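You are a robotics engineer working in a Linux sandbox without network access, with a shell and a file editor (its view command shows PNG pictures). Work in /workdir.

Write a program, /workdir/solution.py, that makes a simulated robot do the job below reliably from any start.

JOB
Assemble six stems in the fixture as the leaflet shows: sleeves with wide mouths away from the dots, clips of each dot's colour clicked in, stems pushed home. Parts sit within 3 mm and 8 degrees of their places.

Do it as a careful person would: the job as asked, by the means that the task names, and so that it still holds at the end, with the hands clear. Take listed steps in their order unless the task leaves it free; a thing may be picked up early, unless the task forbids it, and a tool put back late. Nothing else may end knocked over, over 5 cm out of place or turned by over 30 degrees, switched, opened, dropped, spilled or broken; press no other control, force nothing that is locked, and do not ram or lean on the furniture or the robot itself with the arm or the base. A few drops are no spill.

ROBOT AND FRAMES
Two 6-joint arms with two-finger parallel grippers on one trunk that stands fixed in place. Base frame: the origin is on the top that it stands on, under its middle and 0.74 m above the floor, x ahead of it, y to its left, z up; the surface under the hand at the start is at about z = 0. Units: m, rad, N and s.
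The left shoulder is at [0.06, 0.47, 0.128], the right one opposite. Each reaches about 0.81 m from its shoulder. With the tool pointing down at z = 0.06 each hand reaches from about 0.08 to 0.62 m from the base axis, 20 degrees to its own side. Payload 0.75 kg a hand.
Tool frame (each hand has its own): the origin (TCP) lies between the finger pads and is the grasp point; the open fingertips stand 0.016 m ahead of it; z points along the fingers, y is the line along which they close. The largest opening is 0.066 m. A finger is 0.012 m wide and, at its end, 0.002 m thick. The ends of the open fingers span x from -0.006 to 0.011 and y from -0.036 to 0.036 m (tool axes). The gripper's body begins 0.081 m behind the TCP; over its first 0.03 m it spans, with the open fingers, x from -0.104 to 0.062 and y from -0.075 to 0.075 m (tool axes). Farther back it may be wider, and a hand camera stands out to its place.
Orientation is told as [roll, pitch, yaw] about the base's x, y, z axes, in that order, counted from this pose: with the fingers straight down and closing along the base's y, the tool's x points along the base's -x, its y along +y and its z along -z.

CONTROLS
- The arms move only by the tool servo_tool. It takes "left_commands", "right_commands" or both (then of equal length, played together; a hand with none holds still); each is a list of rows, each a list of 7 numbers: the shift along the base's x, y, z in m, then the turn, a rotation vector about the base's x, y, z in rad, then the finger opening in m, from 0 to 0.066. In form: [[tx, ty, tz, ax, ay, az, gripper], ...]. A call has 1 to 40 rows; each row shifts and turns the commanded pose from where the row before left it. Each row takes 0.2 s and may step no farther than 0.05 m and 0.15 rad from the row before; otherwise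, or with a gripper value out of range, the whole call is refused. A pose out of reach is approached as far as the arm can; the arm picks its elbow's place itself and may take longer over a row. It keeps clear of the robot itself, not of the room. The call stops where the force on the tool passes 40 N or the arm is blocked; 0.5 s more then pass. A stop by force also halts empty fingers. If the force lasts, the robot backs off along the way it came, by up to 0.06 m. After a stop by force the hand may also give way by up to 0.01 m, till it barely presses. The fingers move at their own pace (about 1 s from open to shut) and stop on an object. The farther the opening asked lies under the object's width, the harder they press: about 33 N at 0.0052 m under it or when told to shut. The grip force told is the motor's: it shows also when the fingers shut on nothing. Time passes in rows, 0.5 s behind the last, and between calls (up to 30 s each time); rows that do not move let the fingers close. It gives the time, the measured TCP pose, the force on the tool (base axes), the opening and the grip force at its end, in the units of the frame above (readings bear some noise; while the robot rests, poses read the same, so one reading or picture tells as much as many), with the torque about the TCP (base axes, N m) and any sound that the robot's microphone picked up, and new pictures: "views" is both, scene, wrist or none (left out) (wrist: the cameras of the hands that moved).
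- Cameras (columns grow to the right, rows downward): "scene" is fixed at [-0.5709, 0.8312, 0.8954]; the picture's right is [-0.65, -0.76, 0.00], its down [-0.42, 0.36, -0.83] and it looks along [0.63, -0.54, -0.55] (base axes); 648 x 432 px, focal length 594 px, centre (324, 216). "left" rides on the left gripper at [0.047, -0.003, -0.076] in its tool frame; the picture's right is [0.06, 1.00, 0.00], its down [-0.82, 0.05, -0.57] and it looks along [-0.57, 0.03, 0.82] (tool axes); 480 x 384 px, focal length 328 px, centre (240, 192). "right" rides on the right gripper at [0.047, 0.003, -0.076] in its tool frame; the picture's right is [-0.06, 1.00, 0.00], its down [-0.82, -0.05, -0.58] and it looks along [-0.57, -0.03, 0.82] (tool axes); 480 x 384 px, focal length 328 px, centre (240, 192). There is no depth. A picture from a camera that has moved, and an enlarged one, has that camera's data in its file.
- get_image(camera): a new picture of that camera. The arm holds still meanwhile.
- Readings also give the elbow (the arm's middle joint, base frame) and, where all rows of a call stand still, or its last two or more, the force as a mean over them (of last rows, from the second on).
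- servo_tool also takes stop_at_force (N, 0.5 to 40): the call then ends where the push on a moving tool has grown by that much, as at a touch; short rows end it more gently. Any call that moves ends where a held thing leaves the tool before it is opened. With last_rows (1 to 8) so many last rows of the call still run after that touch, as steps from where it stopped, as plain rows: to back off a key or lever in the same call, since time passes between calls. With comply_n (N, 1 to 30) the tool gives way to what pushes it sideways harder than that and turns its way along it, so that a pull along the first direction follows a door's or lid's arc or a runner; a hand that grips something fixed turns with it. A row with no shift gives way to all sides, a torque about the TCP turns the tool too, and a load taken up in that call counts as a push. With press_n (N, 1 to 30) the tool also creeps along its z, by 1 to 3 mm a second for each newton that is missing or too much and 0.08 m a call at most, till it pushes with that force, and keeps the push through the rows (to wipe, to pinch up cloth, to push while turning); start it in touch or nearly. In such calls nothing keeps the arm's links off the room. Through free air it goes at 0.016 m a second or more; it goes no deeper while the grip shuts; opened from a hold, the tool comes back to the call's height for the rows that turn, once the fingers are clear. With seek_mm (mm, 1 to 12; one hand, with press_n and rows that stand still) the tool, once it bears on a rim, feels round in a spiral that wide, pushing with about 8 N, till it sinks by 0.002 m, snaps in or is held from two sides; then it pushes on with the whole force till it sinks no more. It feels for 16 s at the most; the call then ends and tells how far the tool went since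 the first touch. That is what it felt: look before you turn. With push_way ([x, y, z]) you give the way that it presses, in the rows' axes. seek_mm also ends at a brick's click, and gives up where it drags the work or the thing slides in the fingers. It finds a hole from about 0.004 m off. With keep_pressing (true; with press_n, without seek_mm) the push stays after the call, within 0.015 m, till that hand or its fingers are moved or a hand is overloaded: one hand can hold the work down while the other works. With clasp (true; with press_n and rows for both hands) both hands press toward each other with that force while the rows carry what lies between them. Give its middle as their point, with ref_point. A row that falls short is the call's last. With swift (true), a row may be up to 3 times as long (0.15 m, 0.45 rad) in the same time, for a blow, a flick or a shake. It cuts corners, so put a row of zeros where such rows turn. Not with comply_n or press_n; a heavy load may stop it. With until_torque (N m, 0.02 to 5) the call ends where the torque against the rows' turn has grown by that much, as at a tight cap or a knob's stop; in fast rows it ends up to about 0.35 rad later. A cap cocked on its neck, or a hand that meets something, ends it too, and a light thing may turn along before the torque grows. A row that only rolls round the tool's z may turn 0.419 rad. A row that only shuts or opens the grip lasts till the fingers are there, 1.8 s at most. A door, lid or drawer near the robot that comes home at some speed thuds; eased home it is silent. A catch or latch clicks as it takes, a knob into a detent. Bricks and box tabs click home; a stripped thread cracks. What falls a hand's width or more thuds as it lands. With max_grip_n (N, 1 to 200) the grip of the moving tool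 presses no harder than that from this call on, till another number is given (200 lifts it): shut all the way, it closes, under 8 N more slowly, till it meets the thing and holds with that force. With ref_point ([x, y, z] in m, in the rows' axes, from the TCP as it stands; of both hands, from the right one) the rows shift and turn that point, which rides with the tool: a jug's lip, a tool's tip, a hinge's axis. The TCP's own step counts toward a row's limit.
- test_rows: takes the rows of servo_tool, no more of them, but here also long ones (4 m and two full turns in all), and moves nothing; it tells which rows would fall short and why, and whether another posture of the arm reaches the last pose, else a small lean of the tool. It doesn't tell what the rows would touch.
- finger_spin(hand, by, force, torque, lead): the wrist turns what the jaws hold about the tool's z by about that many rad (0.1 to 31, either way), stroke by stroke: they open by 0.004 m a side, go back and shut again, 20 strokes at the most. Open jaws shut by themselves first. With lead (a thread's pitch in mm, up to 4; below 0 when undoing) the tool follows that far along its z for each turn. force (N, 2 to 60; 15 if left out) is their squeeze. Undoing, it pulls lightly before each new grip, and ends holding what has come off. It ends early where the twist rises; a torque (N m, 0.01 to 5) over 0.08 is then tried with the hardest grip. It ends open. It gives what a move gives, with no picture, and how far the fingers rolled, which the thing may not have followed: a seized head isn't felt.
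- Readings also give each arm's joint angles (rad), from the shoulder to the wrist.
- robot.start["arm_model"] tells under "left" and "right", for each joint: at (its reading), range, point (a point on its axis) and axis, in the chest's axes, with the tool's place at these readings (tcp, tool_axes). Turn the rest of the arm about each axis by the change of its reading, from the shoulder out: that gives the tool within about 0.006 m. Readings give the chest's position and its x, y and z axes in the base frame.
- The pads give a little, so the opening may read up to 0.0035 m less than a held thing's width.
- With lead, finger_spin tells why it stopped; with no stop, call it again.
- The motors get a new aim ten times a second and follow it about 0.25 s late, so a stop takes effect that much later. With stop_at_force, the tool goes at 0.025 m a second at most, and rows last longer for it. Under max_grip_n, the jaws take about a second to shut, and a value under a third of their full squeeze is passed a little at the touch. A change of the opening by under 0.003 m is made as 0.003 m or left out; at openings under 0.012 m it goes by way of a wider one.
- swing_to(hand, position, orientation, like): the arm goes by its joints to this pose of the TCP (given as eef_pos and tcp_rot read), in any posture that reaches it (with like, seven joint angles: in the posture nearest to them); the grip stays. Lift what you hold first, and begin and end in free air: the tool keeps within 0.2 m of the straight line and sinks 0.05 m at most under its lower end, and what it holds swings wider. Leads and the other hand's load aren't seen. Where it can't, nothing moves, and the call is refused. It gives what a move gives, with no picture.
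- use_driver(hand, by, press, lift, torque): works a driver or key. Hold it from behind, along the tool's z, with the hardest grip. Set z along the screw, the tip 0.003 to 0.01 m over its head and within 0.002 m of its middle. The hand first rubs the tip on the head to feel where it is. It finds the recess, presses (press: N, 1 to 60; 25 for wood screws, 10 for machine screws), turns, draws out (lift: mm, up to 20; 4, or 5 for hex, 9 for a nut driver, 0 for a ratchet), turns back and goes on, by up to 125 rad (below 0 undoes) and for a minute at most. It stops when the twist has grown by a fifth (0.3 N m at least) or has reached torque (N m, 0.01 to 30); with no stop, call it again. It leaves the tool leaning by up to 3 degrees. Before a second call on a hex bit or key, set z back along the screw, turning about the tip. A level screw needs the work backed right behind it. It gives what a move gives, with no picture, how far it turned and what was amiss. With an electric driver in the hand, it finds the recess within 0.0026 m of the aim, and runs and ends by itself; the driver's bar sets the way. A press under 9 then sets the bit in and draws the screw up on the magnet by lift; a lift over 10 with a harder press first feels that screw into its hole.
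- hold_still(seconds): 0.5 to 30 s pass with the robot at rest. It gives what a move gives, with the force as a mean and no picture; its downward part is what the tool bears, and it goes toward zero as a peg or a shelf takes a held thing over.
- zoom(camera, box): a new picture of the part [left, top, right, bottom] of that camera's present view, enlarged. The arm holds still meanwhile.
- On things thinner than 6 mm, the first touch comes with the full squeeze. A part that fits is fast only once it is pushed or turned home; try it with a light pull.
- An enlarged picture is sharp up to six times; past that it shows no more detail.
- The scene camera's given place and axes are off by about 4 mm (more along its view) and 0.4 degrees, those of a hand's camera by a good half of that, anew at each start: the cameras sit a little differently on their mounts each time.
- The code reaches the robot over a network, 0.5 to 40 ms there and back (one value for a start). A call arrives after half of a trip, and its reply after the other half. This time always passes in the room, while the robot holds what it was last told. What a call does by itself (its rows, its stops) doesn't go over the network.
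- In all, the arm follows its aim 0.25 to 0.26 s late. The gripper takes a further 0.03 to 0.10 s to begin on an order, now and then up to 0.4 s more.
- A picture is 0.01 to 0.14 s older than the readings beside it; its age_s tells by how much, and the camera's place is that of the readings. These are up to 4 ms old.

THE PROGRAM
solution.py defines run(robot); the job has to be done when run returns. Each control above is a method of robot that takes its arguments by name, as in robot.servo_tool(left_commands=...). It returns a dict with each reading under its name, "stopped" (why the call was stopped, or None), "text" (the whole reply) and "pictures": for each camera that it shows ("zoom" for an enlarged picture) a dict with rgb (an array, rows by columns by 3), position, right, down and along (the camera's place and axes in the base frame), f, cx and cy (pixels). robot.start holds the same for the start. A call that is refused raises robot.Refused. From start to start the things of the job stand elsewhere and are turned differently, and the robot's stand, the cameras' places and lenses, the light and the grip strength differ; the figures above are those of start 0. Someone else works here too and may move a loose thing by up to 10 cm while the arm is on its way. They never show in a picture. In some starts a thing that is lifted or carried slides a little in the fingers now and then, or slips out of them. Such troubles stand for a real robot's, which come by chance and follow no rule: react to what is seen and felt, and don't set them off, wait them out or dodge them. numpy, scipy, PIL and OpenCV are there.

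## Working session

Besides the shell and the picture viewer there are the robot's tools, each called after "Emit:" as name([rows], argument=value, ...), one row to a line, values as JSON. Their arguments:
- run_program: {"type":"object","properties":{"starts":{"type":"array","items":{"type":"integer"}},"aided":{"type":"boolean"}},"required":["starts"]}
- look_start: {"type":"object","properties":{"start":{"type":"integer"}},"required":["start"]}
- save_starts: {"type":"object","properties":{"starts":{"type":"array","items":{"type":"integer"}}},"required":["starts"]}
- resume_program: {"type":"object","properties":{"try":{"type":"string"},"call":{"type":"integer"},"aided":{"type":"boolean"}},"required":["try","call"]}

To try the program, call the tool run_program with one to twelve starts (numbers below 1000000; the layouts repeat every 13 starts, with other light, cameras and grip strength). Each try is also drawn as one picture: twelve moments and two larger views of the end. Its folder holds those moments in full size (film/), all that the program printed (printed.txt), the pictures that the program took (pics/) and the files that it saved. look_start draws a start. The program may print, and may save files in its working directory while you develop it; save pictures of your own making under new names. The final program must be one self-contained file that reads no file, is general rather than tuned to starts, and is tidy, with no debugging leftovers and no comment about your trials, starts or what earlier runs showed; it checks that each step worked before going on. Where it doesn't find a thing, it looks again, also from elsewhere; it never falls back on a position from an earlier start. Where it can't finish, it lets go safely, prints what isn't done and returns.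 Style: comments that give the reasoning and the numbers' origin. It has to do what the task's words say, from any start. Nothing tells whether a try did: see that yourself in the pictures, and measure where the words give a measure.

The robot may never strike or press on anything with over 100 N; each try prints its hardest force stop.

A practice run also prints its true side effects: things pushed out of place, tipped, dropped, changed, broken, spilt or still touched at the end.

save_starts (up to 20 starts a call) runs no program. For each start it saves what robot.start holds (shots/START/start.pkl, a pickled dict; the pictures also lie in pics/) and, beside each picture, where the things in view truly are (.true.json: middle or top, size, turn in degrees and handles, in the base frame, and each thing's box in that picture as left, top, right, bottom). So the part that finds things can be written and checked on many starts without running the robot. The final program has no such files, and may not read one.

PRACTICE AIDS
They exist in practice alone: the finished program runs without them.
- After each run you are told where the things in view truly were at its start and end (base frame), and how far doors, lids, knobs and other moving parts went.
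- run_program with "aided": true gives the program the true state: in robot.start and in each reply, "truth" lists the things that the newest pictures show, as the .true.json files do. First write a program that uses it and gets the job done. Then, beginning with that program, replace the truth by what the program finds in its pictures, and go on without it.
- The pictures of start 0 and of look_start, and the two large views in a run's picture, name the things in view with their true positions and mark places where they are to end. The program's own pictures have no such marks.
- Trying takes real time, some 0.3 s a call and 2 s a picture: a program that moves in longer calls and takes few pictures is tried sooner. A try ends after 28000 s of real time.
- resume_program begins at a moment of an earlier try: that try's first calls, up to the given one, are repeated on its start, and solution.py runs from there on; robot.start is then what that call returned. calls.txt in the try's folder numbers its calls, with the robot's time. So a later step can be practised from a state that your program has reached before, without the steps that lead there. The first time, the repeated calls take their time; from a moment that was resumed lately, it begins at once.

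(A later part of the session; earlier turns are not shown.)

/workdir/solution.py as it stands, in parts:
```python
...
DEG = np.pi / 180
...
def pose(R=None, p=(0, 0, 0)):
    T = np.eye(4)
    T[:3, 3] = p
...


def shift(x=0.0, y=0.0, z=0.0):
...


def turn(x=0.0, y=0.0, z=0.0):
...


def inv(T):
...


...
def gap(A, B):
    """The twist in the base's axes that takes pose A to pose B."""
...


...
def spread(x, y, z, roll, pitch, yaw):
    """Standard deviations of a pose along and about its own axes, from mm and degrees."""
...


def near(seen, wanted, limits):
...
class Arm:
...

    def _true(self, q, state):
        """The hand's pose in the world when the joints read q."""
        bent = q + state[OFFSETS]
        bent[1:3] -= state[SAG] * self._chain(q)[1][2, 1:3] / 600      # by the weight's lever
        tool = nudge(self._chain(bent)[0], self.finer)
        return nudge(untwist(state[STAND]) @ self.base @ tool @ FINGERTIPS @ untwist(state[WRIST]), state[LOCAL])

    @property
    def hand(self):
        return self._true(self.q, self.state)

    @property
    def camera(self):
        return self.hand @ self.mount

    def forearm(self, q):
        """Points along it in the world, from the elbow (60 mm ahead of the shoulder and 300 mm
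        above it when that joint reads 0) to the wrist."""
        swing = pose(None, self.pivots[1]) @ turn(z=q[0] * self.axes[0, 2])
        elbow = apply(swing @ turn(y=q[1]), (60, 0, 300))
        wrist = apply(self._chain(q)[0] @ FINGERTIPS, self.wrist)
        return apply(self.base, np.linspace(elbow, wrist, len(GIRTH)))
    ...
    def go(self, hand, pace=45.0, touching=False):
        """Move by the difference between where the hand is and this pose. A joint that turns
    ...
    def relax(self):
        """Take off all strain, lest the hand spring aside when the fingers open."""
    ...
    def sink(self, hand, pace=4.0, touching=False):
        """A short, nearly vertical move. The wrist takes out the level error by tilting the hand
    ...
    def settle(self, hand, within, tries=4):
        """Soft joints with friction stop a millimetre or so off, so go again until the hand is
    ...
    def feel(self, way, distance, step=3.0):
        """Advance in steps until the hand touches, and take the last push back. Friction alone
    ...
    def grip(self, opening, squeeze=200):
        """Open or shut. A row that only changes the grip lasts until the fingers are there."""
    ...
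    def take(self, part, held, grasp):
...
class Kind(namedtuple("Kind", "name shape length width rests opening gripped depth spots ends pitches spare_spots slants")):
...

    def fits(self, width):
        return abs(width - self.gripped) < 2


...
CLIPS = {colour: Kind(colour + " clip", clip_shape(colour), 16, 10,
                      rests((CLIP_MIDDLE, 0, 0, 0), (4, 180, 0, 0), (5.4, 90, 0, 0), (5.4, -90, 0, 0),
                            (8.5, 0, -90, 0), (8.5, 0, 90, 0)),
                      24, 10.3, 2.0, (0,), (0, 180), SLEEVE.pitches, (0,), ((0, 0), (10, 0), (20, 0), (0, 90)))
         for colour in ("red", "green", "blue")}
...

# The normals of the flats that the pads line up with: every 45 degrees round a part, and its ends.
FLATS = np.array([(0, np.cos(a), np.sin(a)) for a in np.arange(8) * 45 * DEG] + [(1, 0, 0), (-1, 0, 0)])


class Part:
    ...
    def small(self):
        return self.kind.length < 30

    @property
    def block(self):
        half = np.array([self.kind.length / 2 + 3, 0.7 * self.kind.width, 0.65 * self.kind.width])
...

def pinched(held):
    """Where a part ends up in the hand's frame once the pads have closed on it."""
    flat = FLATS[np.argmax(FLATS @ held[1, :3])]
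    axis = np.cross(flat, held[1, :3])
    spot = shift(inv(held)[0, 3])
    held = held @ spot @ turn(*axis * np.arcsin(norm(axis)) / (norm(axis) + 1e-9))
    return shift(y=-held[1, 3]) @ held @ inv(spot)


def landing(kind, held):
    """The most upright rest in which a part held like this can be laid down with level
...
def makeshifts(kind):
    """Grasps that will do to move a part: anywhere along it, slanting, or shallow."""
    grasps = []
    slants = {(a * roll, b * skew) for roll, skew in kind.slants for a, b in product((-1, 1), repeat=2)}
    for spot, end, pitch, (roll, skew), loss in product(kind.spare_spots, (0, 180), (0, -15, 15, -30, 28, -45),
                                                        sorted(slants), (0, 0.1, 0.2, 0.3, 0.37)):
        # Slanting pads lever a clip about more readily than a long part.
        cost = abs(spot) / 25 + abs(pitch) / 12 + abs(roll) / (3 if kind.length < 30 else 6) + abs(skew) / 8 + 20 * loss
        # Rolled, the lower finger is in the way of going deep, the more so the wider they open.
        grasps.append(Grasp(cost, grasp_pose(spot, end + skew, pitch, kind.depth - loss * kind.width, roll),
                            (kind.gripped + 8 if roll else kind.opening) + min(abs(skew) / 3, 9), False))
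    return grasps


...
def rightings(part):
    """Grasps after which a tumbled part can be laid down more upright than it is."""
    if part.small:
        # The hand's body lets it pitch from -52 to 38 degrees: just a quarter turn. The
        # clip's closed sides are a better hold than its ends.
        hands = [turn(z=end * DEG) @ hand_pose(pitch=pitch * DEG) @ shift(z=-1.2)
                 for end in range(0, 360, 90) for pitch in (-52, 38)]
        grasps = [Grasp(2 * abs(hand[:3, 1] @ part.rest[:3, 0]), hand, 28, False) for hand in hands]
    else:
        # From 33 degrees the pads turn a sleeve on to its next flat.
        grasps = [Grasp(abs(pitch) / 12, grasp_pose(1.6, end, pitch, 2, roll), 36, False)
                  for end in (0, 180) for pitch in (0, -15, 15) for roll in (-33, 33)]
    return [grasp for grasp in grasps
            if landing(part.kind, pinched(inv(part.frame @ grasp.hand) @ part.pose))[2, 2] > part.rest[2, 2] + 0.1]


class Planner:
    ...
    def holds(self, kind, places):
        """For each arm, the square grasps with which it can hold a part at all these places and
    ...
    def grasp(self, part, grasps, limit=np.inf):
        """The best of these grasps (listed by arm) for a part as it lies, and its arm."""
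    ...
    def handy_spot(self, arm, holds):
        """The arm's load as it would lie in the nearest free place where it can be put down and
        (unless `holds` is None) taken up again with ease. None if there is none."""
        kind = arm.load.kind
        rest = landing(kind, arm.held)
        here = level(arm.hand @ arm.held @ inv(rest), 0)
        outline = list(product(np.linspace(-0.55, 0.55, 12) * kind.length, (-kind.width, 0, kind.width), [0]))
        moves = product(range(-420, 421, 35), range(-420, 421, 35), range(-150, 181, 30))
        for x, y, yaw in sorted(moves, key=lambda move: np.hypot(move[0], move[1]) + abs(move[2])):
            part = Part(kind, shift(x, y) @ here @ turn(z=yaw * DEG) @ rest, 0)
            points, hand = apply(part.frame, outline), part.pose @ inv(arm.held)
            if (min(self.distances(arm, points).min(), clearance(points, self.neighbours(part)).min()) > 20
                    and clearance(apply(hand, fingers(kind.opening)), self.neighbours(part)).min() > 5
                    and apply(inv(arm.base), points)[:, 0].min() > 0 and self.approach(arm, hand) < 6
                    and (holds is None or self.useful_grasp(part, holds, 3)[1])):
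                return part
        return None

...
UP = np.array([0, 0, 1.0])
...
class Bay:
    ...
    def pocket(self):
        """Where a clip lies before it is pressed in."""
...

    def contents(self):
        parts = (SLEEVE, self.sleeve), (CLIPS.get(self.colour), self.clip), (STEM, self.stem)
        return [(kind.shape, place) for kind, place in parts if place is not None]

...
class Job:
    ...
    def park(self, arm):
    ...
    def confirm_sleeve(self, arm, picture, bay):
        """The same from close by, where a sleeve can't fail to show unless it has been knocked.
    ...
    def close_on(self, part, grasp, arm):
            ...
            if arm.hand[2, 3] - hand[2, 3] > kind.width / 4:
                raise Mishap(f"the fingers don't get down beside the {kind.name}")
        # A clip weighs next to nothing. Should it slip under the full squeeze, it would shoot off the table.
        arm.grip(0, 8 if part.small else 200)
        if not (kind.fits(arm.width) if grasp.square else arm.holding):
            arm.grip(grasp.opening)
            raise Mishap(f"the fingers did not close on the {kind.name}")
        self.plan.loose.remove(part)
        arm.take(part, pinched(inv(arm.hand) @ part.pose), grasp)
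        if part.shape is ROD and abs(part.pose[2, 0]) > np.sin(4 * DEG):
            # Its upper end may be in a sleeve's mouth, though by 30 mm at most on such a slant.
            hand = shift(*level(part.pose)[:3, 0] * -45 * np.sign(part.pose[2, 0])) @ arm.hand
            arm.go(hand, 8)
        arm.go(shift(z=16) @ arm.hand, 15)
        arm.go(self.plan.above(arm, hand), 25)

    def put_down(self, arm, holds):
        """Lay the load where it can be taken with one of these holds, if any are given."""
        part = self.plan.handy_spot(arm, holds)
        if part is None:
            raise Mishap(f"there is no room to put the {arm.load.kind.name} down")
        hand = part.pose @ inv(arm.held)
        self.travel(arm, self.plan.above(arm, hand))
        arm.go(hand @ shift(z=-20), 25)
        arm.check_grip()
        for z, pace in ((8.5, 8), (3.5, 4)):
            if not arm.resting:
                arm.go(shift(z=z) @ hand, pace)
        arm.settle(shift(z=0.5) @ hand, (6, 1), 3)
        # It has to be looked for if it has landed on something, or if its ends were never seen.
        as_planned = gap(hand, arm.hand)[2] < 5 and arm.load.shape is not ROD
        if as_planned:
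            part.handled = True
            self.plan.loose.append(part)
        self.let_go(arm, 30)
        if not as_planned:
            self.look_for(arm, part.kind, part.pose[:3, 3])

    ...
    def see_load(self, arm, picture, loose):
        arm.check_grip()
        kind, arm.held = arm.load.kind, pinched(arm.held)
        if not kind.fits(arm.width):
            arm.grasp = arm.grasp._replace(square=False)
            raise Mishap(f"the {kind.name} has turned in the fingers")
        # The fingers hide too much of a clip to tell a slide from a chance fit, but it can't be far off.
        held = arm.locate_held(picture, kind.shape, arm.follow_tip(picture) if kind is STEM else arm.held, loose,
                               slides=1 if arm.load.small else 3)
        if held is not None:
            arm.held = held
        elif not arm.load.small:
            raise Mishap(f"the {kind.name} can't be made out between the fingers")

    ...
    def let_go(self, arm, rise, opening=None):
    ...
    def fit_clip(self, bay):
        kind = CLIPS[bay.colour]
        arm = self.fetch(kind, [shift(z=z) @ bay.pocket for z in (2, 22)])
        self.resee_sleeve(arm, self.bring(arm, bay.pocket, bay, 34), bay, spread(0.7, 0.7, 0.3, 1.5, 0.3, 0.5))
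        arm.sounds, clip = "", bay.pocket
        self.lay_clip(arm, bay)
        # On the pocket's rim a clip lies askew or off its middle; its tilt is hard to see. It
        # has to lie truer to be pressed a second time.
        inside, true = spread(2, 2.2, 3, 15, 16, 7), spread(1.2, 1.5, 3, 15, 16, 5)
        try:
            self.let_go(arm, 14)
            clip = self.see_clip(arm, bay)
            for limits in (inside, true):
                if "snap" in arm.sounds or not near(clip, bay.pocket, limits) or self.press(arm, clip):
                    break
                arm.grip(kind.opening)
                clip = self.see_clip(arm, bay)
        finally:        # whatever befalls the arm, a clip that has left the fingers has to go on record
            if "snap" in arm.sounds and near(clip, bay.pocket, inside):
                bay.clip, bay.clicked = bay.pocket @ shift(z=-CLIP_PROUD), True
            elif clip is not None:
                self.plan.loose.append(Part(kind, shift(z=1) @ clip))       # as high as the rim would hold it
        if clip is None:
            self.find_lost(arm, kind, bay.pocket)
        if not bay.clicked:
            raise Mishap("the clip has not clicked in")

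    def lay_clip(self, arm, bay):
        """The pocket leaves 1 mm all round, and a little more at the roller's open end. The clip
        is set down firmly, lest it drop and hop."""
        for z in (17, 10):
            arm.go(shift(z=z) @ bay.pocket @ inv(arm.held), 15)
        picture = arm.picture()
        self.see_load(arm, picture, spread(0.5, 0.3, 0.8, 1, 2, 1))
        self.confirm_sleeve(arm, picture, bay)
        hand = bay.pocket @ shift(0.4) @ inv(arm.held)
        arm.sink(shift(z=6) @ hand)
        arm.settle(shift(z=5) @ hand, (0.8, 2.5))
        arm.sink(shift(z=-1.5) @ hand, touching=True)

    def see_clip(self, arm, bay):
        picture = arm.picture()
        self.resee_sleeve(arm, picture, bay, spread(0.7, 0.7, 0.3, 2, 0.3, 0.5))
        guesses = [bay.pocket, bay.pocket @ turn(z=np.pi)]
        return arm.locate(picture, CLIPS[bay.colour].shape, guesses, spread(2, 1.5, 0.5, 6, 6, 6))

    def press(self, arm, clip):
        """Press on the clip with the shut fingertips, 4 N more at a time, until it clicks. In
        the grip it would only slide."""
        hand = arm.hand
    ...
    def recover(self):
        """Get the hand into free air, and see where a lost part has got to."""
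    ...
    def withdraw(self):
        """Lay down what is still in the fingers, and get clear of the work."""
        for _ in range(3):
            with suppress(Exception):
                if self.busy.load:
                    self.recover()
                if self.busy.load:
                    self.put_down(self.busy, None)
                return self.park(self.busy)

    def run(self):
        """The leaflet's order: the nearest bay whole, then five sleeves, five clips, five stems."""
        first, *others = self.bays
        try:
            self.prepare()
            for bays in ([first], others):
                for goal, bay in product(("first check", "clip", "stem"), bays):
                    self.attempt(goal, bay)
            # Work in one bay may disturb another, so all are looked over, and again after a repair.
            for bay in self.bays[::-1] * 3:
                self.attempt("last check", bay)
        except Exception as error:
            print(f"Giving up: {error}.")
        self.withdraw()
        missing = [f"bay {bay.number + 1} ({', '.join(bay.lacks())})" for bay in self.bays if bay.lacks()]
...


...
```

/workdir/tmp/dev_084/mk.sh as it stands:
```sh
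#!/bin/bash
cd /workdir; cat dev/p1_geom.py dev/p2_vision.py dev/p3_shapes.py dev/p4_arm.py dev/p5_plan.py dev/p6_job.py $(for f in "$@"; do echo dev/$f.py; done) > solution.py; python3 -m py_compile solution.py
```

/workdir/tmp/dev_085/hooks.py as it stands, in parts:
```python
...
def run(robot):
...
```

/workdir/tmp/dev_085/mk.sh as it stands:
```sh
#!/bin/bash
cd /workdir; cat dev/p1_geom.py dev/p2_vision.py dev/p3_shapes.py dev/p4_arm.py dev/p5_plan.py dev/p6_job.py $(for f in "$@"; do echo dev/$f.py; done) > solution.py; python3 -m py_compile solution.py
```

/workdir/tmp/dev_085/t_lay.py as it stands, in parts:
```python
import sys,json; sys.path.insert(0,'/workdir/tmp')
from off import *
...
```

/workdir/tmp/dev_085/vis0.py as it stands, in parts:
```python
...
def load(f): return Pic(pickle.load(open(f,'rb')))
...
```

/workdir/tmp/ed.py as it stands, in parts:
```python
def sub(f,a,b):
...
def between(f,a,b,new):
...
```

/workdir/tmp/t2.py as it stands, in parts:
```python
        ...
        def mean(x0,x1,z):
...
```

```bash
cd /workdir; python3 tmp/lays.py 064 075 080 083 084 085 | cut -c1-200
```

```text
Counter({'ok1': 396, 'MISS0': 18, 'MISS1': 4, 'other': 3, 'ok2': 1})
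off mean [0.4 0.3 3.3] std [0.7 0.7 0.9]
064_start233 475 3 r 393 -7 [1.4 2.1 3.5] 3.2 [0.4 0. ] [1.2 0.2] [-0.2 -0.1  0.1 -0.8  2.1  2.6] ok1
064_start235 417 3 r 391 -8 [2.3 2.9 5.2] 4.4 [1.9 1. ] [1.4 0.2] [4.2 4.9 0.4 0.1 5.4 0. ] MISS0
064_start239 468 4 r 388 -10 [ 1.7 -0.   4. ] 6.6 [-0.1  0. ] [ 1.2 -0.5] [ 0.1 -0.1  0.1 -1.9  5.4 -0.6] ok1
064_start240 411 1 r 235 10 [0.8 1.6 3.9] 9.0 [0.2 0.3] [4.5 0.1] [ 0.6  2.3  0.2  3.5 -8.5 -5.4] MISS0
064_start240 561 5 r 436 -15 [1.1 1.8 3.3] 7.5 [0.4 0.2] [ 0.2 -0.6] [  0.8   2.6   0.1 -11.2   3.7  -5.5] MISS0
064_start241 483 4 r 392 30 [0.5 2.  3.4] 8.0 [-0.2  1. ] [1.1 1.1] [ 0.7  1.3  0.2  1.7 -0.2  0.9] ok2
064_start242 557 5 r 436 18 [2.  1.8 5.1] 8.2 [0.2 0.2] [ 4.8 -0.9] [  -0.3    0.2    0.3   -7.    -0.6 -178.2] MISS0
075_start245 134 0 r 196 1 [0.7 1.7 3.6] 7.2 [-0.2  0. ] [0.7 0.9] [-0.3 -0.4  0.2 -0.5 -1.5  0.9] ok1
075_start245 517 5 r 436 16 [1.9 0.5 3. ] 7.3 [-0.9 -0.4] [ 1.3 -0.6] [ 0.7 -0.2  0.1  1.6 -2.6  0.3] ok1
075_start248 384 2 r 344 24 [1.4 2.4 5.4] 3.3 [-0.1  0.4] [-0.2  0.5] [ 1.   1.3  0.2  0.4  1.6 -5.8] ok1
075_start250 527 4 r 440 31 [1.7 0.6 2.3] 7.2 [0.4 0.8] [-0.9  0.6] [ 0.4 -0.5 -0.  -0.4  5.1 -2.8] ok1
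075_start256 396 3 r 393 7 [1.8 2.  5.2] 3.5 [-0.1  0.5] [0.3 0.8] [ 0.7  1.2  0.2  3.7  7.4 -0.2] ok1
080_start314 485 3 r 338 2 [-0.2 -1.1  2.7] 4.3 [-0.2 -0.2] [-0.7 -0.9] [ -3.1  -0.9  -0.   -5.7   3.  179.1] MISS0
080_start315 609 4 r 440 29 [ 1.7 -0.3  4. ] 2.3 [ 0.1 -0.4] [0.9 0. ] [ 0.1 -0.4 -0.1  3.5  1.3  0.3] ok1
080_start316 377 2 r 284 8 [0.6 0.4 2.8] 10.8 [ 0.1 -0.1] [ 0.8 -0.7] [ 0.8 -1.6 -0.2 -8.8 -2.7 -0.4] MISS1
083_start246 440 2 r 347 1 [2.1 0.6 2.3] 1.4 [0.3 0.6] [ 2.9 -0.3] [-0.3  0.   0.1  0.3  3.3 -1.9] ok1
083_start319 387 2 r 288 2 [-0.3 -1.5  3.2] 9.9 [-0.9 -1.6] [0.4 0.4] [-0.2 -1.7  0.2 -0.7  2.8  0.6] MISS1
083_start319 467 2 r 288 9 [0.6 1.1 6.9] 13.3 [-0.1  0.2] [-0.7 -0.7] [-0.9  2.4  0.2  1.  -7.4  1.2] MISS0
083_start319 495 2 l 289 -4 [ 0.1 -1.   4. ] 8.6 [-0.2  0.4] [ 0.2 -0.4] [  -0.1   -0.3    0.2    2.    -7.7 -178.8] MISS0
083_start319 552 2 l 292 -24 [ 0.5 -2.4  4.9] 9.4 [ 0.1 -0.4] [ 0.6 -1. ] [   0.8   -3.     0.3  -14.1    5.4 -177.4] MISS0
083_start319 598 2 l 291 -19 [ 0.7 -1.8  4.5] 7.3 [-0.1  0. ] [-0.2  1.2] [   0.2   -3.2    0.5    1.7   -8.  -177.2] MISS0
083_start319 622 2 r 288 10 [0.1 0.  6.4] 10.5 [-0.2 -0.3] [-0.4  0. ] [  0.   -0.3  -0.    2.5   1.3 179.7] MISS0
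083_start321 471 5 r 486 29 [1.7 0.7 5.3] 1.3 [0.1 0.1] [-0.4 -1.1] [ 0.3 -0.2 -0.   0.9  3.5  1.2] ok1
083_start350 475 4 r 440 29 [1.7 1.  4.9] 5.7 [0.6 0.3] [0.7 0.3] [-0.1 -0.5 -0.3  6.   2.7 -2.1] ok1
084_start312 589 5 r 480 -31 [-0.6 -1.5  3.3] -0.3 [ 0.5 -0.2] [-0.4 -1.3] [-0.1 -0.4  0.1  0.8  0.4 -7.1] MISS0
084_start312 612 5 r 482 30 [1.4 0.  2.9] 7.9 [0.  0.1] [0.1 0. ] [  0.4  -0.2   0.1   2.4 -18.2  -0.4] MISS0
084_start318 147 0 r 185 1 [-0.4 -0.2  3.2] 9.6 [-0.1  0. ] [-0.5  0.2] [ 0.2 -0.6  0.2  0.1 -2.9  0.8] other
084_start319 580 5 r 437 -16 [1.4 0.9 3.2] 7.4 [-0.3  0.1] [ 3.1 -0.4] [-0.3  0.3  0.1 -1.9 -2.4  0.3] other
084_start320 445 3 r 338 1 [-0.1 -0.   4.6] 10.0 [-0.3 -0.2] [0.5 1.2] [ 0.4  0.3  0.1  1.   0.6 -0.1] other
084_start321 544 5 r 485 27 [1.1 1.9 4.8] 6.3 [0.1 0.9] [0.  0.7] [ 0.1 -0.3  0.   4.8  2.3 -0.9] ok1
084_start322 113 0 r 243 9 [-0.6 -0.1  4.7] 8.3 [0. 0.] [0.8 1.2] [  0.1  -0.3   0.2   5.6 -18.4  -0.6] MISS0
084_start322 559 4 r 436 -31 [2.1 1.3 4.2] 3.2 [1.4 0.3] [1.2 0.1] [ 1.3 -0.7  0.   2.5 -0.8 10.1] MISS0
084_start323 526 4 r 385 -29 [2.  0.1 3.1] 5.1 [0.2 0.2] [ 0.8 -0.2] [ 0.2  0.1  0.1  4.6 -7.3 -0.9] ok1
085_start400 457 4 r 436 -31 [1.7 0.8 3.9] 5.1 [ 0.1 -0.1] [ 0.5 -0.3] [-0.1  0.4 -0.  -1.7 -1.1 -0.8] ok1
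085_start400 509 5 r 483 29 [0.2 1.7 2.1] 6.5 [1.2 0.4] [1.7 0.5] [ 0.5 -0.4  0.1 -3.7  1.1  1.9] ok1
085_start401 387 2 r 290 9 [-0.9 -0.   3.3] 3.0 [-0.7 -1.5] [-0.9 -0.6] [-0.3 -1.7 -0.1 -0.9 -0.4 -4.5] MISS1
085_start401 528 4 r 385 28 [1.9 1.2 4. ] 4.6 [0.3 0.2] [ 0.7 -0.2] [ 0.2 -0.6  0.1  0.8  1.6 -3.2] ok1
085_start402 529 5 r 489 29 [2.7 0.7 2.4] 8.7 [0.5 0.3] [ 4.5 -1.1] [ 0.  -0.1 -0.   1.  -2.8 -7.8] MISS0
085_start402 570 5 l 484 -36 [1.2 0.6 4.2] 6.2 [-0.5  0.7] [-1.8  0.9] [  0.7  -3.8   0.3  -2.8 -11.8   7.5] MISS0
085_start402 621 5 l 488 -31 [3.7 0.2 3.2] 6.1 [ 0.9 -0.4] [ 1.3 -0.2] [-1.7 -0.4 -0.1 -3.5 10.9  4. ] MISS1
085_start403 508 5 r 483 29 [2.8 1.3 5.3] 3.1 [ 0.4 -0.4] [1.8 1. ] [ 0.3 -0.3  0.1  2.1  1.7 -0.9] ok1
085_start405 474 4 r 389 30 [2.2 0.7 3.8] 5.1 [0.7 0.4] [ 0.2 -0.4] [ 0.3 -0.7  0.1  4.8 -4.1 -0.1] ok1
085_start406 636 5 r 486 30 [0.8 1.7 3.7] 7.4 [0.3 0. ] [ 0.1 -0.4] [ 0.4 -0.4  0.1 -2.6  1.9  1.1] ok1
085_start409 440 1 r 235 9 [1.  2.3 4.2] 9.7 [ 0.1 -0.5] [0.4 0.3] [ 0.   2.9  0.1 -0.8 14.6  2.6] MISS0
085_start410 114 0 r 191 1 [-0.2  2.4  5.2] 10.8 [0. 0.] [0.7 1.9] [-0.3  2.   0.1 -0.5 -0.9  1. ] MISS0
0 220 35 1 [0.2 0.3 3.1] [0.5 0.7 0.9]
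220 320 144 11 [0.2 0.1 3.2] [0.5 0.7 1. ]
320 410 135 2 [0.5 0.4 3.3] [0.6 0.7 0.9]
410 460 70 3 [0.6 0.4 3.3] [0.7 0.5 1. ]
460 600 38 5 [0.7 0.5 3.4] [0.9 0.7 1.1]
```

```bash
cd /workdir; sed -n 1966,2300p runs/085_start402/log.txt | grep -v "   match" | cut -c1-170 | grep -v "^\[[0-9]* [0-9]*s\]   [lr] [0-9]* \[.*g\(0\|24\|66\)  ->"
```

```text
[532 824s]  CHOSE ('red clip', '(120.2,-2.7,56.9|1.0,-2.8,-97.7)', 'right', 0.6, '(-2.5,0.0,0.5|0.0,-30.0,180.0)', 'square')
[532 824s]   VIA None (129.0,-22.8,90.2|-0.2,30.0,-91.2) (-68.8,-131.4,89.9|0.0,-0.1,3.7)
[533 828s]   go (-68.8,-131.4,89.9|0.0,-0.1,3.7) off [-0.3 -1.8 12.6]
[534 831s]   go (118.0,-18.9,90.0|-0.0,-30.0,82.3) off [-1.8  1.  -6.6]
[535 831s]   located (119.6,-3.4,56.9|1.7,-3.2,-89.2) score 0.65 hand (116.2,-17.9,83.1|2.6,-29.5,81.9)
[535 831s]  CHOSE ('red clip', '(119.6,-3.4,56.9|1.7,-3.2,-89.2)', 'left', 0.4, '(2.5,-0.0,0.5|0.0,30.0,180.0)', 'square')
[536 842s]   go (23.6,-437.7,199.8|0.0,-0.1,-1.3) off [ 5.7  1.4 12.4]
[537 846s]   go (119.4,12.9,90.0|0.0,30.0,90.8) off [ 0.7  2.9 -7.7]
[538 846s]   located (120.5,-2.5,57.0|1.2,-2.5,-91.4) score 0.62 hand (119.9,15.8,81.4|0.5,28.7,90.7)
[539 854s]   go (120.8,10.0,83.4|-0.0,30.0,88.6) off [0.3 0.5 1.5]
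[540 854s]   located (120.2,-2.5,57.0|-11.2,-2.4,-90.4) score 0.65 hand (121.2,10.5,84.8|-0.5,30.0,88.7)
[541 855s]   go (120.2,3.0,71.3|0.0,30.0,89.6) off [-1.5 -2.7  0.1]
[542 856s]   go (120.2,-0.5,65.3|0.0,30.0,89.6) off [0.  0.7 0.1]
[543 858s]   go (120.1,-5.0,57.5|0.0,30.0,89.6) off [ 3.6 -2.3  1.1]
[544 859s]   go (120.1,-5.0,58.5|0.3,29.7,89.6) off [-1.6  0.8 -1.7]
[545 860s]   go (120.1,-5.0,56.8|0.3,29.8,89.6) off [-1.9  1.3 -2.9]
[546 861s]   go (120.1,-5.0,57.5|0.0,29.9,89.6) off [ 0.6 -1.3  5. ]
[547 862s]   go (120.1,-5.0,57.5|0.2,29.8,89.6) off [-1.3  0.9 -6.3]
[548 864s]   l 1 [0. 0. 0.] g0 {'max_grip_n': 8} -> [482.9   9.1  62.5] F [7.9, -4.4, 3.5] w18.6 
[549 865s]   l 1 [0. 0. 0.] g24 {'max_grip_n': 200} -> [483.8   9.7  62. ] F [-1.1, 1.5, 0.1] w24.3 
[549 865s] MISHAP the fingers did not close on the red clip
[550 866s]   go (121.1,18.8,90.0|-0.2,29.6,89.4) off [ 2.1 -1.1  4.3]
[550 866s]  CHOSE ('red clip', '(120.2,-2.5,57.0|-11.2,-2.4,-90.4)', 'left', 1.4, '(2.5,0.0,0.5|0.0,-30.0,0.0)', 'square')
[551 872s]   go (120.3,13.7,90.0|0.0,-30.0,-90.4) off [-0.3 -0.5  3.3]
[552 872s]   located (119.8,-0.1,57.1|2.4,0.3,-89.5) score 0.70 hand (119.9,13.2,92.3|-2.4,-27.9,-90.5)
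[553 880s]   go (119.7,12.4,83.6|0.0,-30.0,-89.5) off [ 0.9  1.1 -3.7]
[554 880s]   located (119.1,1.9,57.2|-1.4,3.7,-89.5) score 0.70 hand (120.7,13.0,79.0|-0.1,-29.8,-89.4)
[555 882s]   go (119.0,7.4,71.5|-0.0,-30.0,-89.5) off [-1.9 -0.1  2.6]
[556 883s]   go (119.1,3.9,65.5|-0.0,-30.0,-89.5) off [0.9 0.2 1.8]
[557 884s]   go (119.1,-0.6,57.7|-0.0,-30.0,-89.5) off [0.4 0.2 0.3]
[558 886s]   l 1 [0. 0. 0.] g0 {'max_grip_n': 8} -> [484.1   3.8  72.4] F [0.8, 0.3, 1.0] w10.2 
[559 888s]   go (120.6,-2.1,73.7|0.6,-30.4,-90.1) off [ 0.7 -0.1 -0.2]
[560 889s]   go (119.0,18.0,90.0|-0.0,-30.0,-89.5) off [-0.3 -1.3 -2.5]
[561 890s]   go (123.0,-19.4,90.8|0.8,-34.1,-90.4) off [ 0.5 -2.4  2.8]
[562 890s]   located (0.0,0.0,0.0|0.0,0.0,0.0) score 0.72 hand (124.0,-22.2,95.6|0.6,-34.2,-90.8)
[562 890s]   located (120.3,-0.8,42.6|-0.4,0.2,-89.5) score 0.59 hand (124.0,-22.0,95.7|0.6,-34.3,-90.8)
[563 892s]   go (120.4,-7.8,73.8|-0.4,-33.9,-89.2) off [-1.1  1.6 -4.9]
[564 894s]   go (120.4,-7.8,66.8|-0.4,-33.9,-89.2) off [0.9 0.3 2.1]
[565 894s]   held (-3.7,-0.0,1.5|-0.0,34.1,0.0) -> (-4.4,0.2,1.1|-0.6,36.0,0.1)
[565 894s]   located (120.3,-0.8,42.5|-0.8,0.0,-90.0) score 0.56 hand (121.3,-7.4,69.3|0.0,-34.1,-89.1)
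[566 895s]   go (120.3,-8.4,63.7|0.3,-34.9,-90.0) off [-2.2  0.1 -1. ]
[567 896s]   go (120.3,-8.4,62.6|0.5,-35.0,-90.0) off [0.3 0.  0. ]
[568 898s]   go (120.3,-8.4,56.2|0.4,-35.5,-90.0) off [1.2 0.6 4.2]
[570 900s]   l 1 [0. 0. 0.] g24 {'max_grip_n': 200} -> [482.2   0.1  71.7] F [-5.3, 4.2, -0.7] w24.3 
[571 901s]   go (119.6,1.3,71.6|0.0,-35.4,-90.2) off [ 2.3  2.  -0.8]
[572 901s]   located (120.1,-0.8,42.5|-0.1,-0.0,-90.3) score 0.57 hand (122.0,3.3,71.0|0.2,-35.3,-90.3)
[572 901s]   located (120.8,-7.2,56.2|-2.8,-11.8,-82.8) score 0.61 hand (122.0,3.4,70.9|0.2,-35.3,-90.3)
[572 901s] MISHAP the clip has not clicked in
[573 902s]   go (121.9,17.0,90.0|0.2,-35.3,-90.3) off [ 0.1 -1.3 -0.4]
[573 902s]  CHOSE ('red clip', '(120.8,-7.2,57.2|-2.8,-11.8,-82.8)', 'left', 0.6, '(2.5,0.0,0.5|0.0,-30.0,0.0)', 'square')
[574 904s]   go (118.8,8.8,90.0|-0.0,-30.0,-82.8) off [-1.1 -0.8  3.3]
[575 904s]   located (120.5,-5.7,57.4|-2.1,3.1,-81.9) score 0.62 hand (117.6,8.0,92.5|0.1,-30.0,-83.2)
[576 912s]   go (118.7,6.7,83.8|0.0,-30.0,-81.9) off [1.6 1.6 0.2]
[577 912s]   located (120.9,-5.1,57.4|-2.6,-12.6,-80.3) score 0.65 hand (120.3,8.2,84.0|0.2,-30.1,-81.8)
[578 913s]   go (120.0,0.3,71.7|-0.0,-30.0,-80.3) off [-0.2 -1.5 -0.1]
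[579 914s]   go (120.6,-3.1,65.7|-0.0,-30.0,-80.3) off [-0.5  0.2  0.1]
[580 916s]   go (121.3,-7.6,57.9|-0.0,-30.0,-80.3) off [-0.1 -0.   0.8]
[581 917s]   l 1 [0. 0. 0.] g0 {'max_grip_n': 8} -> [485.4  -3.3  72.1] F [6.9, -4.9, 5.2] w10.2 
[582 919s]   go (122.7,-9.0,74.3|0.1,-30.5,-80.4) off [ 0.  -0.5 -2.8]
[583 920s]   go (118.2,10.7,90.0|-0.0,-30.0,-80.3) off [ 1.4 -1.6  0.6]
[584 922s]   go (123.6,57.9,89.9|-0.1,-17.9,-90.3) off [0.  0.5 4.5]
[585 922s]   located (0.0,0.0,0.0|0.0,0.0,0.0) score 0.69 hand (123.9,58.9,95.2|-0.4,-17.9,-90.5)
[585 922s]   located (120.8,-0.4,42.4|1.6,-0.1,-89.9) score 0.59 hand (123.9,58.9,95.2|-0.4,-17.9,-90.6)
[585 922s] MISHAP the left arm can't reach
[586 923s]   go (123.9,58.9,95.2|-0.4,-17.9,-90.6) off [ 0.1 -0.   0. ]
[587 923s]   located (0.0,0.0,0.0|0.0,0.0,0.0) score 0.69 hand (124.0,58.9,95.3|-0.4,-17.9,-90.6)
[587 923s]   located (120.9,-0.4,42.4|2.5,-0.1,-89.8) score 0.57 hand (124.0,58.9,95.3|-0.4,-17.9,-90.6)
[587 923s] MISHAP the left arm can't reach
[588 925s]   go (124.0,58.9,95.3|-0.4,-17.9,-90.6) off [ 0.1 -0.  -0.1]
[589 927s]   go (124.4,121.8,90.0|0.0,-17.9,-90.7) off [-0.7  0.5 -1.2]
[590 929s]   go (124.2,100.1,22.5|0.0,-17.9,-90.7) off [-3.   0.5  0.9]
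[591 930s]   go (124.1,93.9,12.0|0.0,-17.9,-90.7) off [1.8 0.4 1.3]
[592 931s]   go (124.1,93.9,7.0|0.0,-17.9,-90.7) off [-0.2 -1.5 -0.9]
[593 932s]   go (124.1,93.9,4.0|-0.0,-17.4,-90.7) off [ 0.  -2.   1.2]
[594 934s]   go (124.1,93.9,4.0|0.2,-17.3,-90.7) off [-0.4 -1.3  1. ]
[596 935s]   l 1 [0. 0. 0.] g24 {'max_grip_n': 200} -> [487.5  95.9  19.3] F [4.8, -3.4, 0.6] w24.3 
[597 937s]   go (123.5,102.3,33.6|0.3,-17.2,-90.6) off [-3.2  2.4 -7.4]
[597 937s]  CHOSE ('red clip', '(124.2,98.2,3.5|0.0,0.0,-90.7)', 'left', 0.0, '(2.5,0.0,0.5|0.0,-30.0,0.0)', 'square')
[598 939s]   go (121.3,123.4,90.0|-0.8,-16.3,-90.5) off [ 5.8 -4.2  4.4]
[599 940s]   go (124.7,145.4,90.0|0.0,-30.0,-90.7) off [-0.4  2.1  0. ]
[600 940s]   located (123.2,94.4,3.5|-0.3,-0.0,-91.1) score 0.64 hand (124.4,147.5,89.9|-0.4,-30.2,-89.6)
[601 943s]   go (123.4,106.9,30.0|0.0,-30.0,-91.1) off [-2.4 -2.4  1.5]
[602 943s]   located (123.2,95.2,3.5|-0.2,-0.0,-91.5) score 0.64 hand (121.0,104.5,31.5|-0.1,-30.1,-91.8)
[603 944s]   go (123.3,100.7,17.9|0.0,-30.0,-91.5) off [2.8 0.8 1.9]
[604 946s]   go (123.2,97.2,11.8|0.0,-30.0,-91.5) off [-0.2  0.8 -0.3]
[605 947s]   go (123.1,92.7,4.0|0.0,-30.0,-91.5) off [-1.3  0.5 -0.7]
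[606 948s]   l 1 [0. 0. 0.] g0 {'max_grip_n': 8} -> [484.5  97.6  15.9] F [-7.2, 4.9, 0.3] w10.9 
[607 950s]   go (121.8,92.3,18.9|-0.1,-30.0,-91.5) off [-1.4 -0.5 -2.1]
[608 952s]   go (124.4,142.3,90.0|0.0,-30.0,-91.5) off [ 3.7 -1.6  1.6]
[609 953s]   go (121.5,69.5,89.2|2.9,-30.0,-91.2) off [-1.4 -2.1  2.5]
[610 953s]   located (0.0,0.0,0.0|0.0,0.0,0.0) score 0.74 hand (120.4,67.9,92.1|3.4,-29.7,-91.9)
[610 953s]   located (120.7,-0.6,42.4|1.5,-0.3,-89.7) score 0.57 hand (120.4,67.9,92.1|3.4,-29.6,-91.9)
[611 956s]   go (120.4,-6.4,72.2|1.8,-30.3,-90.6) off [ 1.8  2.4 -4. ]
[612 957s]   go (120.4,-6.4,65.2|1.8,-30.3,-90.6) off [ 2.   0.4 -0.3]
[613 957s]   held (-2.2,-0.0,2.0|0.0,30.0,0.0) -> (-2.3,-0.6,1.9|0.2,30.9,0.3)
[613 957s]   located (120.8,-0.4,42.3|-0.4,-0.2,-90.1) score 0.59 hand (122.3,-6.2,65.3|1.9,-30.6,-90.5)
[614 959s]   go (121.4,-6.7,61.3|0.6,-30.9,-90.0) off [-0.9 -1.2  2.2]
[615 960s]   go (121.4,-6.7,60.3|0.6,-30.7,-90.0) off [-1.7 -0.4 -2.2]
[616 961s]   go (121.4,-6.7,58.1|0.6,-30.7,-90.0) off [-1.6 -0.4 -0.3]
[617 962s]   go (121.4,-6.7,57.8|0.6,-30.6,-90.0) off [-0.8 -0.2 -0.4]
[618 963s]   go (121.4,-6.7,60.3|0.5,-30.8,-90.0) off [1.9 1.  1.8]
[619 965s]   go (121.4,-6.7,53.8|0.1,-31.2,-90.0) off [3.7 0.2 3.2]
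[621 966s]   l 1 [0. 0. 0.] g24 {'max_grip_n': 200} -> [489.4  -0.8  68.4] F [7.9, -7.1, 0.7] w23.7 
[622 968s]   go (126.2,0.7,68.0|1.5,-31.9,-89.8) off [ 0.3 -0.1 -6.1]
[623 968s]   located (120.6,-0.3,42.2|0.3,-0.1,-89.7) score 0.58 hand (126.6,0.6,62.4|1.5,-31.4,-89.6)
[623 968s]   located (118.9,-3.3,55.5|-3.5,10.9,-85.7) score 0.62 hand (126.8,0.6,62.5|1.5,-31.4,-89.6)
[624 969s]   l 1 [0. 0. 0.] g0 {'max_grip_n': 200} -> [491.7   8.8  78.2] F [7.3, -5.3, 0.1] w0.0 
[625 970s]   go (119.2,-8.2,66.5|1.5,-31.4,-89.6) off [0.8 0.4 1. ]
[626 972s]   go (119.2,-8.2,60.5|1.4,-31.7,-89.6) off [0.5 0.8 2.5]
[627 973s]   lean [-0. -0. -4.] (119.6,-7.6,62.7|1.7,-31.8,-89.7)
[628 974s]   lean [-0. -0. -4.] (116.2,-6.9,54.1|0.8,-31.0,-89.6)
[629 974s]   lean [-0. -0. -4.] (116.3,-6.9,54.0|0.8,-31.0,-89.6)
[630 975s]   lean [-0. -0. -4.] (116.2,-6.9,53.9|0.8,-31.0,-89.6)
[631 976s]   lean [-0. -0. -4.] (116.2,-6.9,53.8|0.8,-31.0,-89.6)
[632 977s]   lean [-0. -0. -4.] (116.1,-6.9,53.8|0.8,-30.9,-89.6)
[633 978s]   lean [-0. -0. -4.] (115.9,-6.8,53.8|0.6,-30.8,-89.8)
[634 980s]   go (115.9,-6.8,78.8|0.6,-30.8,-89.8) off [-0.  -2.4 -0.9]
```

```bash
cd /workdir; grep -l seek_mm dev/*.py; cat > tmp/lays2.py <<'E'
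import sys,io,contextlib
with contextlib.redirect_stdout(io.StringIO()): exec(open('tmp/lays.py').read())
R=[r for r in rows if r[-1]!='other' and abs(r[10][5])<90]
real=lambda r: r[-1]!='ok1' and not (np.abs(r[10][:2]).max()<1.0)
print(len(R), sum(map(real,R)))
for r in R:
    if real(r): print(r[0],r[1],r[2],r[3],r[4],r[6],'after relax',r[6][:2]+r[8],'rel',r[10],r[-1])
for tx,ty0,ty1,tz in ((9,-9,9,9),(2,-1.4,1.5,9),(1.8,-1.3,1.5,9),(1.5,-1.2,1.4,9),(1.3,-1.2,1.3,9),(2,-1.4,1.5,5.5),(2.5,-1.4,1.5,6)):
    def flag(r):
        a=r[6][:2]; b=a+r[8]
        return abs(b[0])>tx or not ty0<b[1]<ty1 or r[6][2]>tz
    print(tx,ty0,ty1,tz,'flagged',sum(map(flag,R)),'caught',sum(flag(r) and real(r) for r in R))
B=np.array([r[6][:2]+r[8] for r in R]); print(B.mean(0),B.std(0)); print(np.array([r[10] for r in R if r[-1]=='ok1']).mean(0),np.array([r[10] for r in R if r[-1]=='ok1']).std(0))
E
python3 tmp/lays2.py 064 075 080 083 084 085 | cut -c1-200
```

```text
413 13
064_start235 417 3 r 391 [2.3 2.9 5.2] after relax [4.2 3.9] rel [4.2 4.9 0.4 0.1 5.4 0. ] MISS0
064_start240 411 1 r 235 [0.8 1.6 3.9] after relax [1.  1.9] rel [ 0.6  2.3  0.2  3.5 -8.5 -5.4] MISS0
064_start240 561 5 r 436 [1.1 1.8 3.3] after relax [1.5 2. ] rel [  0.8   2.6   0.1 -11.2   3.7  -5.5] MISS0
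064_start241 483 4 r 392 [0.5 2.  3.4] after relax [0.3 3. ] rel [ 0.7  1.3  0.2  1.7 -0.2  0.9] ok2
080_start316 377 2 r 284 [0.6 0.4 2.8] after relax [0.7 0.3] rel [ 0.8 -1.6 -0.2 -8.8 -2.7 -0.4] MISS1
083_start319 387 2 r 288 [-0.3 -1.5  3.2] after relax [-1.2 -3.1] rel [-0.2 -1.7  0.2 -0.7  2.8  0.6] MISS1
083_start319 467 2 r 288 [0.6 1.1 6.9] after relax [0.5 1.3] rel [-0.9  2.4  0.2  1.  -7.4  1.2] MISS0
084_start322 559 4 r 436 [2.1 1.3 4.2] after relax [3.5 1.6] rel [ 1.3 -0.7  0.   2.5 -0.8 10.1] MISS0
085_start401 387 2 r 290 [-0.9 -0.   3.3] after relax [-1.6 -1.5] rel [-0.3 -1.7 -0.1 -0.9 -0.4 -4.5] MISS1
085_start402 570 5 l 484 [1.2 0.6 4.2] after relax [0.7 1.3] rel [  0.7  -3.8   0.3  -2.8 -11.8   7.5] MISS0
085_start402 621 5 l 488 [3.7 0.2 3.2] after relax [ 4.6 -0.2] rel [-1.7 -0.4 -0.1 -3.5 10.9  4. ] MISS1
085_start409 440 1 r 235 [1.  2.3 4.2] after relax [1.1 1.8] rel [ 0.   2.9  0.1 -0.8 14.6  2.6] MISS0
085_start410 114 0 r 191 [-0.2  2.4  5.2] after relax [-0.2  2.4] rel [-0.3  2.   0.1 -0.5 -0.9  1. ] MISS0
9 -9 9 9 flagged 0 caught 0
2 -1.4 1.5 9 flagged 39 caught 10
1.8 -1.3 1.5 9 flagged 45 caught 10
1.5 -1.2 1.4 9 flagged 64 caught 10
1.3 -1.2 1.3 9 flagged 81 caught 12
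2 -1.4 1.5 5.5 flagged 44 caught 11
2.5 -1.4 1.5 6 flagged 35 caught 11
[0.3 0.2] [0.8 0.8]
[ 0.1 -0.2  0.1  0.9  0.5 -0.3] [0.3 0.3 0.1 3.  3.4 1.5]
```

```bash
cd /workdir; python3 - <<'E'
import sys; sys.path.insert(0,'/workdir/tmp')
from ed import *
# --- kinds: small, flats
sub(5,'''    def fits(self, width):
        return abs(width - self.gripped) < 2
''','''    @property
    def small(self):
        return self.length < 30

    def fits(self, width):
        return abs(width - self.gripped) < 2
''')
sub(5,'''# The normals of the flats that the pads line up with: every 45 degrees round a part, and its ends.
FLATS = np.array([(0, np.cos(a), np.sin(a)) for a in np.arange(8) * 45 * DEG] + [(1, 0, 0), (-1, 0, 0)])
''','''# The normals of the flats that the pads line up with. A clip has six; the long parts are eight-sided.
SIDES = np.vstack([np.eye(3), -np.eye(3)])
FLATS = np.vstack([SIDES, np.array(list(product([0], (-1, 1), (-1, 1)))) / np.sqrt(2)])
''')
sub(5,'''        return self.kind.length < 30

    @property
    def block''','''        return self.kind.small

    @property
    def block''')
sub(5,'''def pinched(held):
    """Where a part ends up in the hand's frame once the pads have closed on it."""
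    flat = FLATS[np.argmax(FLATS @ held[1, :3])]
''','''def pinched(kind, held):
    """Where a part ends up in the hand's frame once the pads have closed on it."""
    flat = max(SIDES if kind.small else FLATS, key=lambda normal: normal @ held[1, :3])
''')
sub(5,"(3 if kind.length < 30 else 6)","(3 if kind.small else 6)")
sub(5,'''            if landing(part.kind, pinched(inv(part.frame @ grasp.hand) @ part.pose))[2, 2] > part.rest[2, 2] + 0.1]''',
'''            if landing(part.kind, pinched(part.kind, inv(part.frame @ grasp.hand) @ part.pose))[2, 2] > part.rest[2, 2] + 0.1]''')
sub(6,'''        arm.take(part, pinched(inv(arm.hand) @ part.pose), grasp)
''','''        # A perched clip's tilt is seen no better than to 10 degrees, which is more than it really has.
        place = part.frame @ pose(part.rest[:3, :3]) if part.small else part.pose
        arm.take(part, pinched(kind, inv(arm.hand) @ place), grasp)
''')
sub(6,'''        kind, arm.held = arm.load.kind, pinched(arm.held)
''','''        kind = arm.load.kind
        arm.held = pinched(kind, arm.held)
''')
# --- put down
sub(6,'''        """Lay the load where it can be taken with one of these holds, if any are given."""
        part = self.plan.handy_spot(arm, holds)
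''','''        """Lay the load down, if possible where it can be taken with one of these holds."""
        part = holds and self.plan.handy_spot(arm, holds) or self.plan.handy_spot(arm, None)
''')
between(6,'''        """Lay down what is still in the fingers, and get clear of the work."""''','''    def run(self):''','''        """Lay down what is still in the fingers, at the last on whatever is below, and get clear of the work."""
        arm = self.busy
        for last in (False, False, True):
            with suppress(Exception):
                if arm.load:
                    self.recover()
                if arm.load and last:
                    arm.feel(-UP, arm.hand[2, 3])
                    self.let_go(arm, 60)
                elif arm.load:
                    self.put_down(arm, None)
                return self.park(arm)

''')
# --- clips
sub(6,'''    def contents(self):''','''    def cradles(self, clip):
        """Whether a clip seen at this pose may lie in the pocket. On the rim it lies off the middle;
        in the middle it can be 7 degrees askew. Its angles are hard to see, the tilt most of all."""
        return near(clip, self.pocket, spread(2, 2.2, 3, 15, 16, 7)) or near(clip, self.pocket, spread(1.1, 1.1, 3, 25, 25, 12))

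    def contents(self):''')
between(6,'''        # On the pocket's rim a clip lies askew or off its middle; its tilt is hard to see. It''','''        finally:        # whatever''','''        try:
            self.let_go(arm, 14)
            clip = self.see_clip(arm, bay)
            for again in (False, True):
                # It has to lie truer to be pressed a second time.
                ready = bay.cradles(clip) and (not again or near(clip, bay.pocket, spread(1.2, 1.5, 3, 25, 25, 12)))
                if "snap" in arm.sounds or not ready or self.press(arm, clip):
                    break
                arm.grip(kind.opening)
                clip = self.see_clip(arm, bay)
''')
sub(6,'''            if "snap" in arm.sounds and near(clip, bay.pocket, inside):''','''            if "snap" in arm.sounds and bay.cradles(clip):''')
between(6,'''    def lay_clip(self, arm, bay):''','''    def see_clip(self''','''    def lay_clip(self, arm, bay):
        """The pocket leaves 1 mm all round, and a little more at the roller's open end. The clip is set
        down firmly, lest it drop and hop. If the hand swerves meanwhile, it aims against that and comes again."""
        aside = np.zeros(2)
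        for _ in range(3):
            for z in (17, 10):
                arm.go(shift(z=z) @ bay.pocket @ inv(arm.held), 15)
            picture = arm.picture()
            self.see_load(arm, picture, spread(0.5, 0.3, 0.8, 1, 2, 1))
            self.confirm_sleeve(arm, picture, bay)
            hand = bay.pocket @ shift(0.4) @ inv(arm.held)
            arm.sink(shift(*aside, 6) @ hand)
            arm.settle(shift(*aside, 5) @ hand, (0.8, 2.5))
            arm.sink(shift(*aside, -1.5) @ hand, touching=True)
            arm.relax()
            # Across the pocket the fingers give a millimetre. Friction keeps the hand 2 mm high in any case.
            miss = gap(hand, arm.hand)[:3]
            if (np.abs(miss) < (2.2, 1.45, 4.2)).all() or "snap" in arm.sounds:
                break
            aside = np.clip(aside - 0.25 * miss[:2], -0.7, 0.7)

''')
E
grep -n "pinched" dev/p*.py dev/hooks.py; dev/mk.sh hooks; awk 'length>130' solution.py | grep -v "^ *log\|DBG\|wrap" | head
```

```text
dev/p5_plan.py:132:def pinched(kind, held):
dev/p5_plan.py:166:    finger gets under it. But the pair of lugs on its near side can be pinched lengthwise."""
dev/p5_plan.py:186:            if landing(part.kind, pinched(part.kind, inv(part.frame @ grasp.hand) @ part.pose))[2, 2] > part.rest[2, 2] + 0.1]
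dev/p6_job.py:439:        arm.take(part, pinched(kind, inv(arm.hand) @ place), grasp)
dev/p6_job.py:489:        arm.held = pinched(kind, arm.held)
    def __init__(s, r): pickle.dump({a: b for a, b in r.start.items() if a != 'pictures'}, open('start.pkl', 'wb')); s.r = r; s.start = r.start; s.Refused = r.Refused
                ex = {a: b for a, b in r.items() if not (a.startswith(('left_', 'right_', 'chest', 'stops so', 'stopped in')) or a.endswith('z of') or a in ('clock', 'text', 'pictures', 'truth', 'arm_model') or b is None)}
                more = [l for l in r['text'].split('\n') if l and not l.startswith(('left', 'right', 'chest', 'clock', 'truth', 'heard', 'stop'))]
NAMES = {id(FIXTURE): 'fix', id(SLEEVE.shape): 'sleeve', id(STEM.shape): 'stem', id(LEAFLET): 'leaf', id(ROD): 'rod', **{id(k.shape): 'clip' for k in CLIPS.values()}}
    picture.ms.append(dict(name=name, colour=shape.colour, guess=guess, cov=cov, pose=s.pose, score=s.score, merit=s.merit, blockers=[(NAMES.get(id(a)), b) for a, b in blockers], px=s._view(s.pose)[0]))
            if any(o['name'] == m['name'] and o['merit'] > m['merit'] and norm(o['pose'][:3, 3] - m['pose'][:3, 3]) < 30 for o in picture.ms): continue
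            for u in ((px[picture.shows(px)] + .5) * 2 - .5).round().astype(int): over[u[1]:u[1] + 2, u[0]:u[0] + 2] = dict(fix=(0, 255, 255), sleeve=(255, 255, 0)).get(m['name'], (255, 255, 255))
        pickle.dump(dict(data={k: v for k, v in picture.data.items() if k != 'rgb'}, png=cv2.imencode('.png', picture.rgb)[1], free=np.packbits(picture.free), ms=[{k: v for k, v in m.items() if k != 'px'} for m in picture.ms], arm=getattr(picture, 'arm', None), truth=picture.truth), open(f'o/{picture.n}.pkl', 'wb'))
        seen.add(id(o)); return ('#o', type(o).__name__, id(o), {k: _flat(v, seen) for k, v in o.__dict__.items() if k != 'failures'})
    (step in bay.lacks()) and save_job(j, f'{name.split()[-1]}{bay.number}'); (step in bay.lacks()) and log('STEP', name, bay.number, f'real {time.time()-T0:.0f}s')
```

```bash
cd /workdir; cp -r dev tmp/dev_086; python3 -c "
import solution as s, numpy as np
print(s.FLATS.round(2))
h=s.turn(x=1.05); print(s.pinched(s.CLIPS['red'],h).round(2)); print(s.pinched(s.SLEEVE,h).round(2))"; rm -f log.txt raw.pkl
```

```text
[[ 1.    0.    0.  ]
 [ 0.    1.    0.  ]
 [ 0.    0.    1.  ]
 [-1.   -0.   -0.  ]
 [-0.   -1.   -0.  ]
 [-0.   -0.   -1.  ]
 [ 0.   -0.71 -0.71]
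 [ 0.   -0.71  0.71]
 [ 0.    0.71 -0.71]
 [ 0.    0.71  0.71]]
[[ 1.  0.  0.  0.]
 [ 0.  0. -1.  0.]
 [ 0.  1.  0.  0.]
 [ 0.  0.  0.  1.]]
[[ 1.    0.    0.    0.  ]
 [ 0.    0.71 -0.71  0.  ]
 [ 0.    0.71  0.71  0.  ]
 [ 0.    0.    0.    1.  ]]
```

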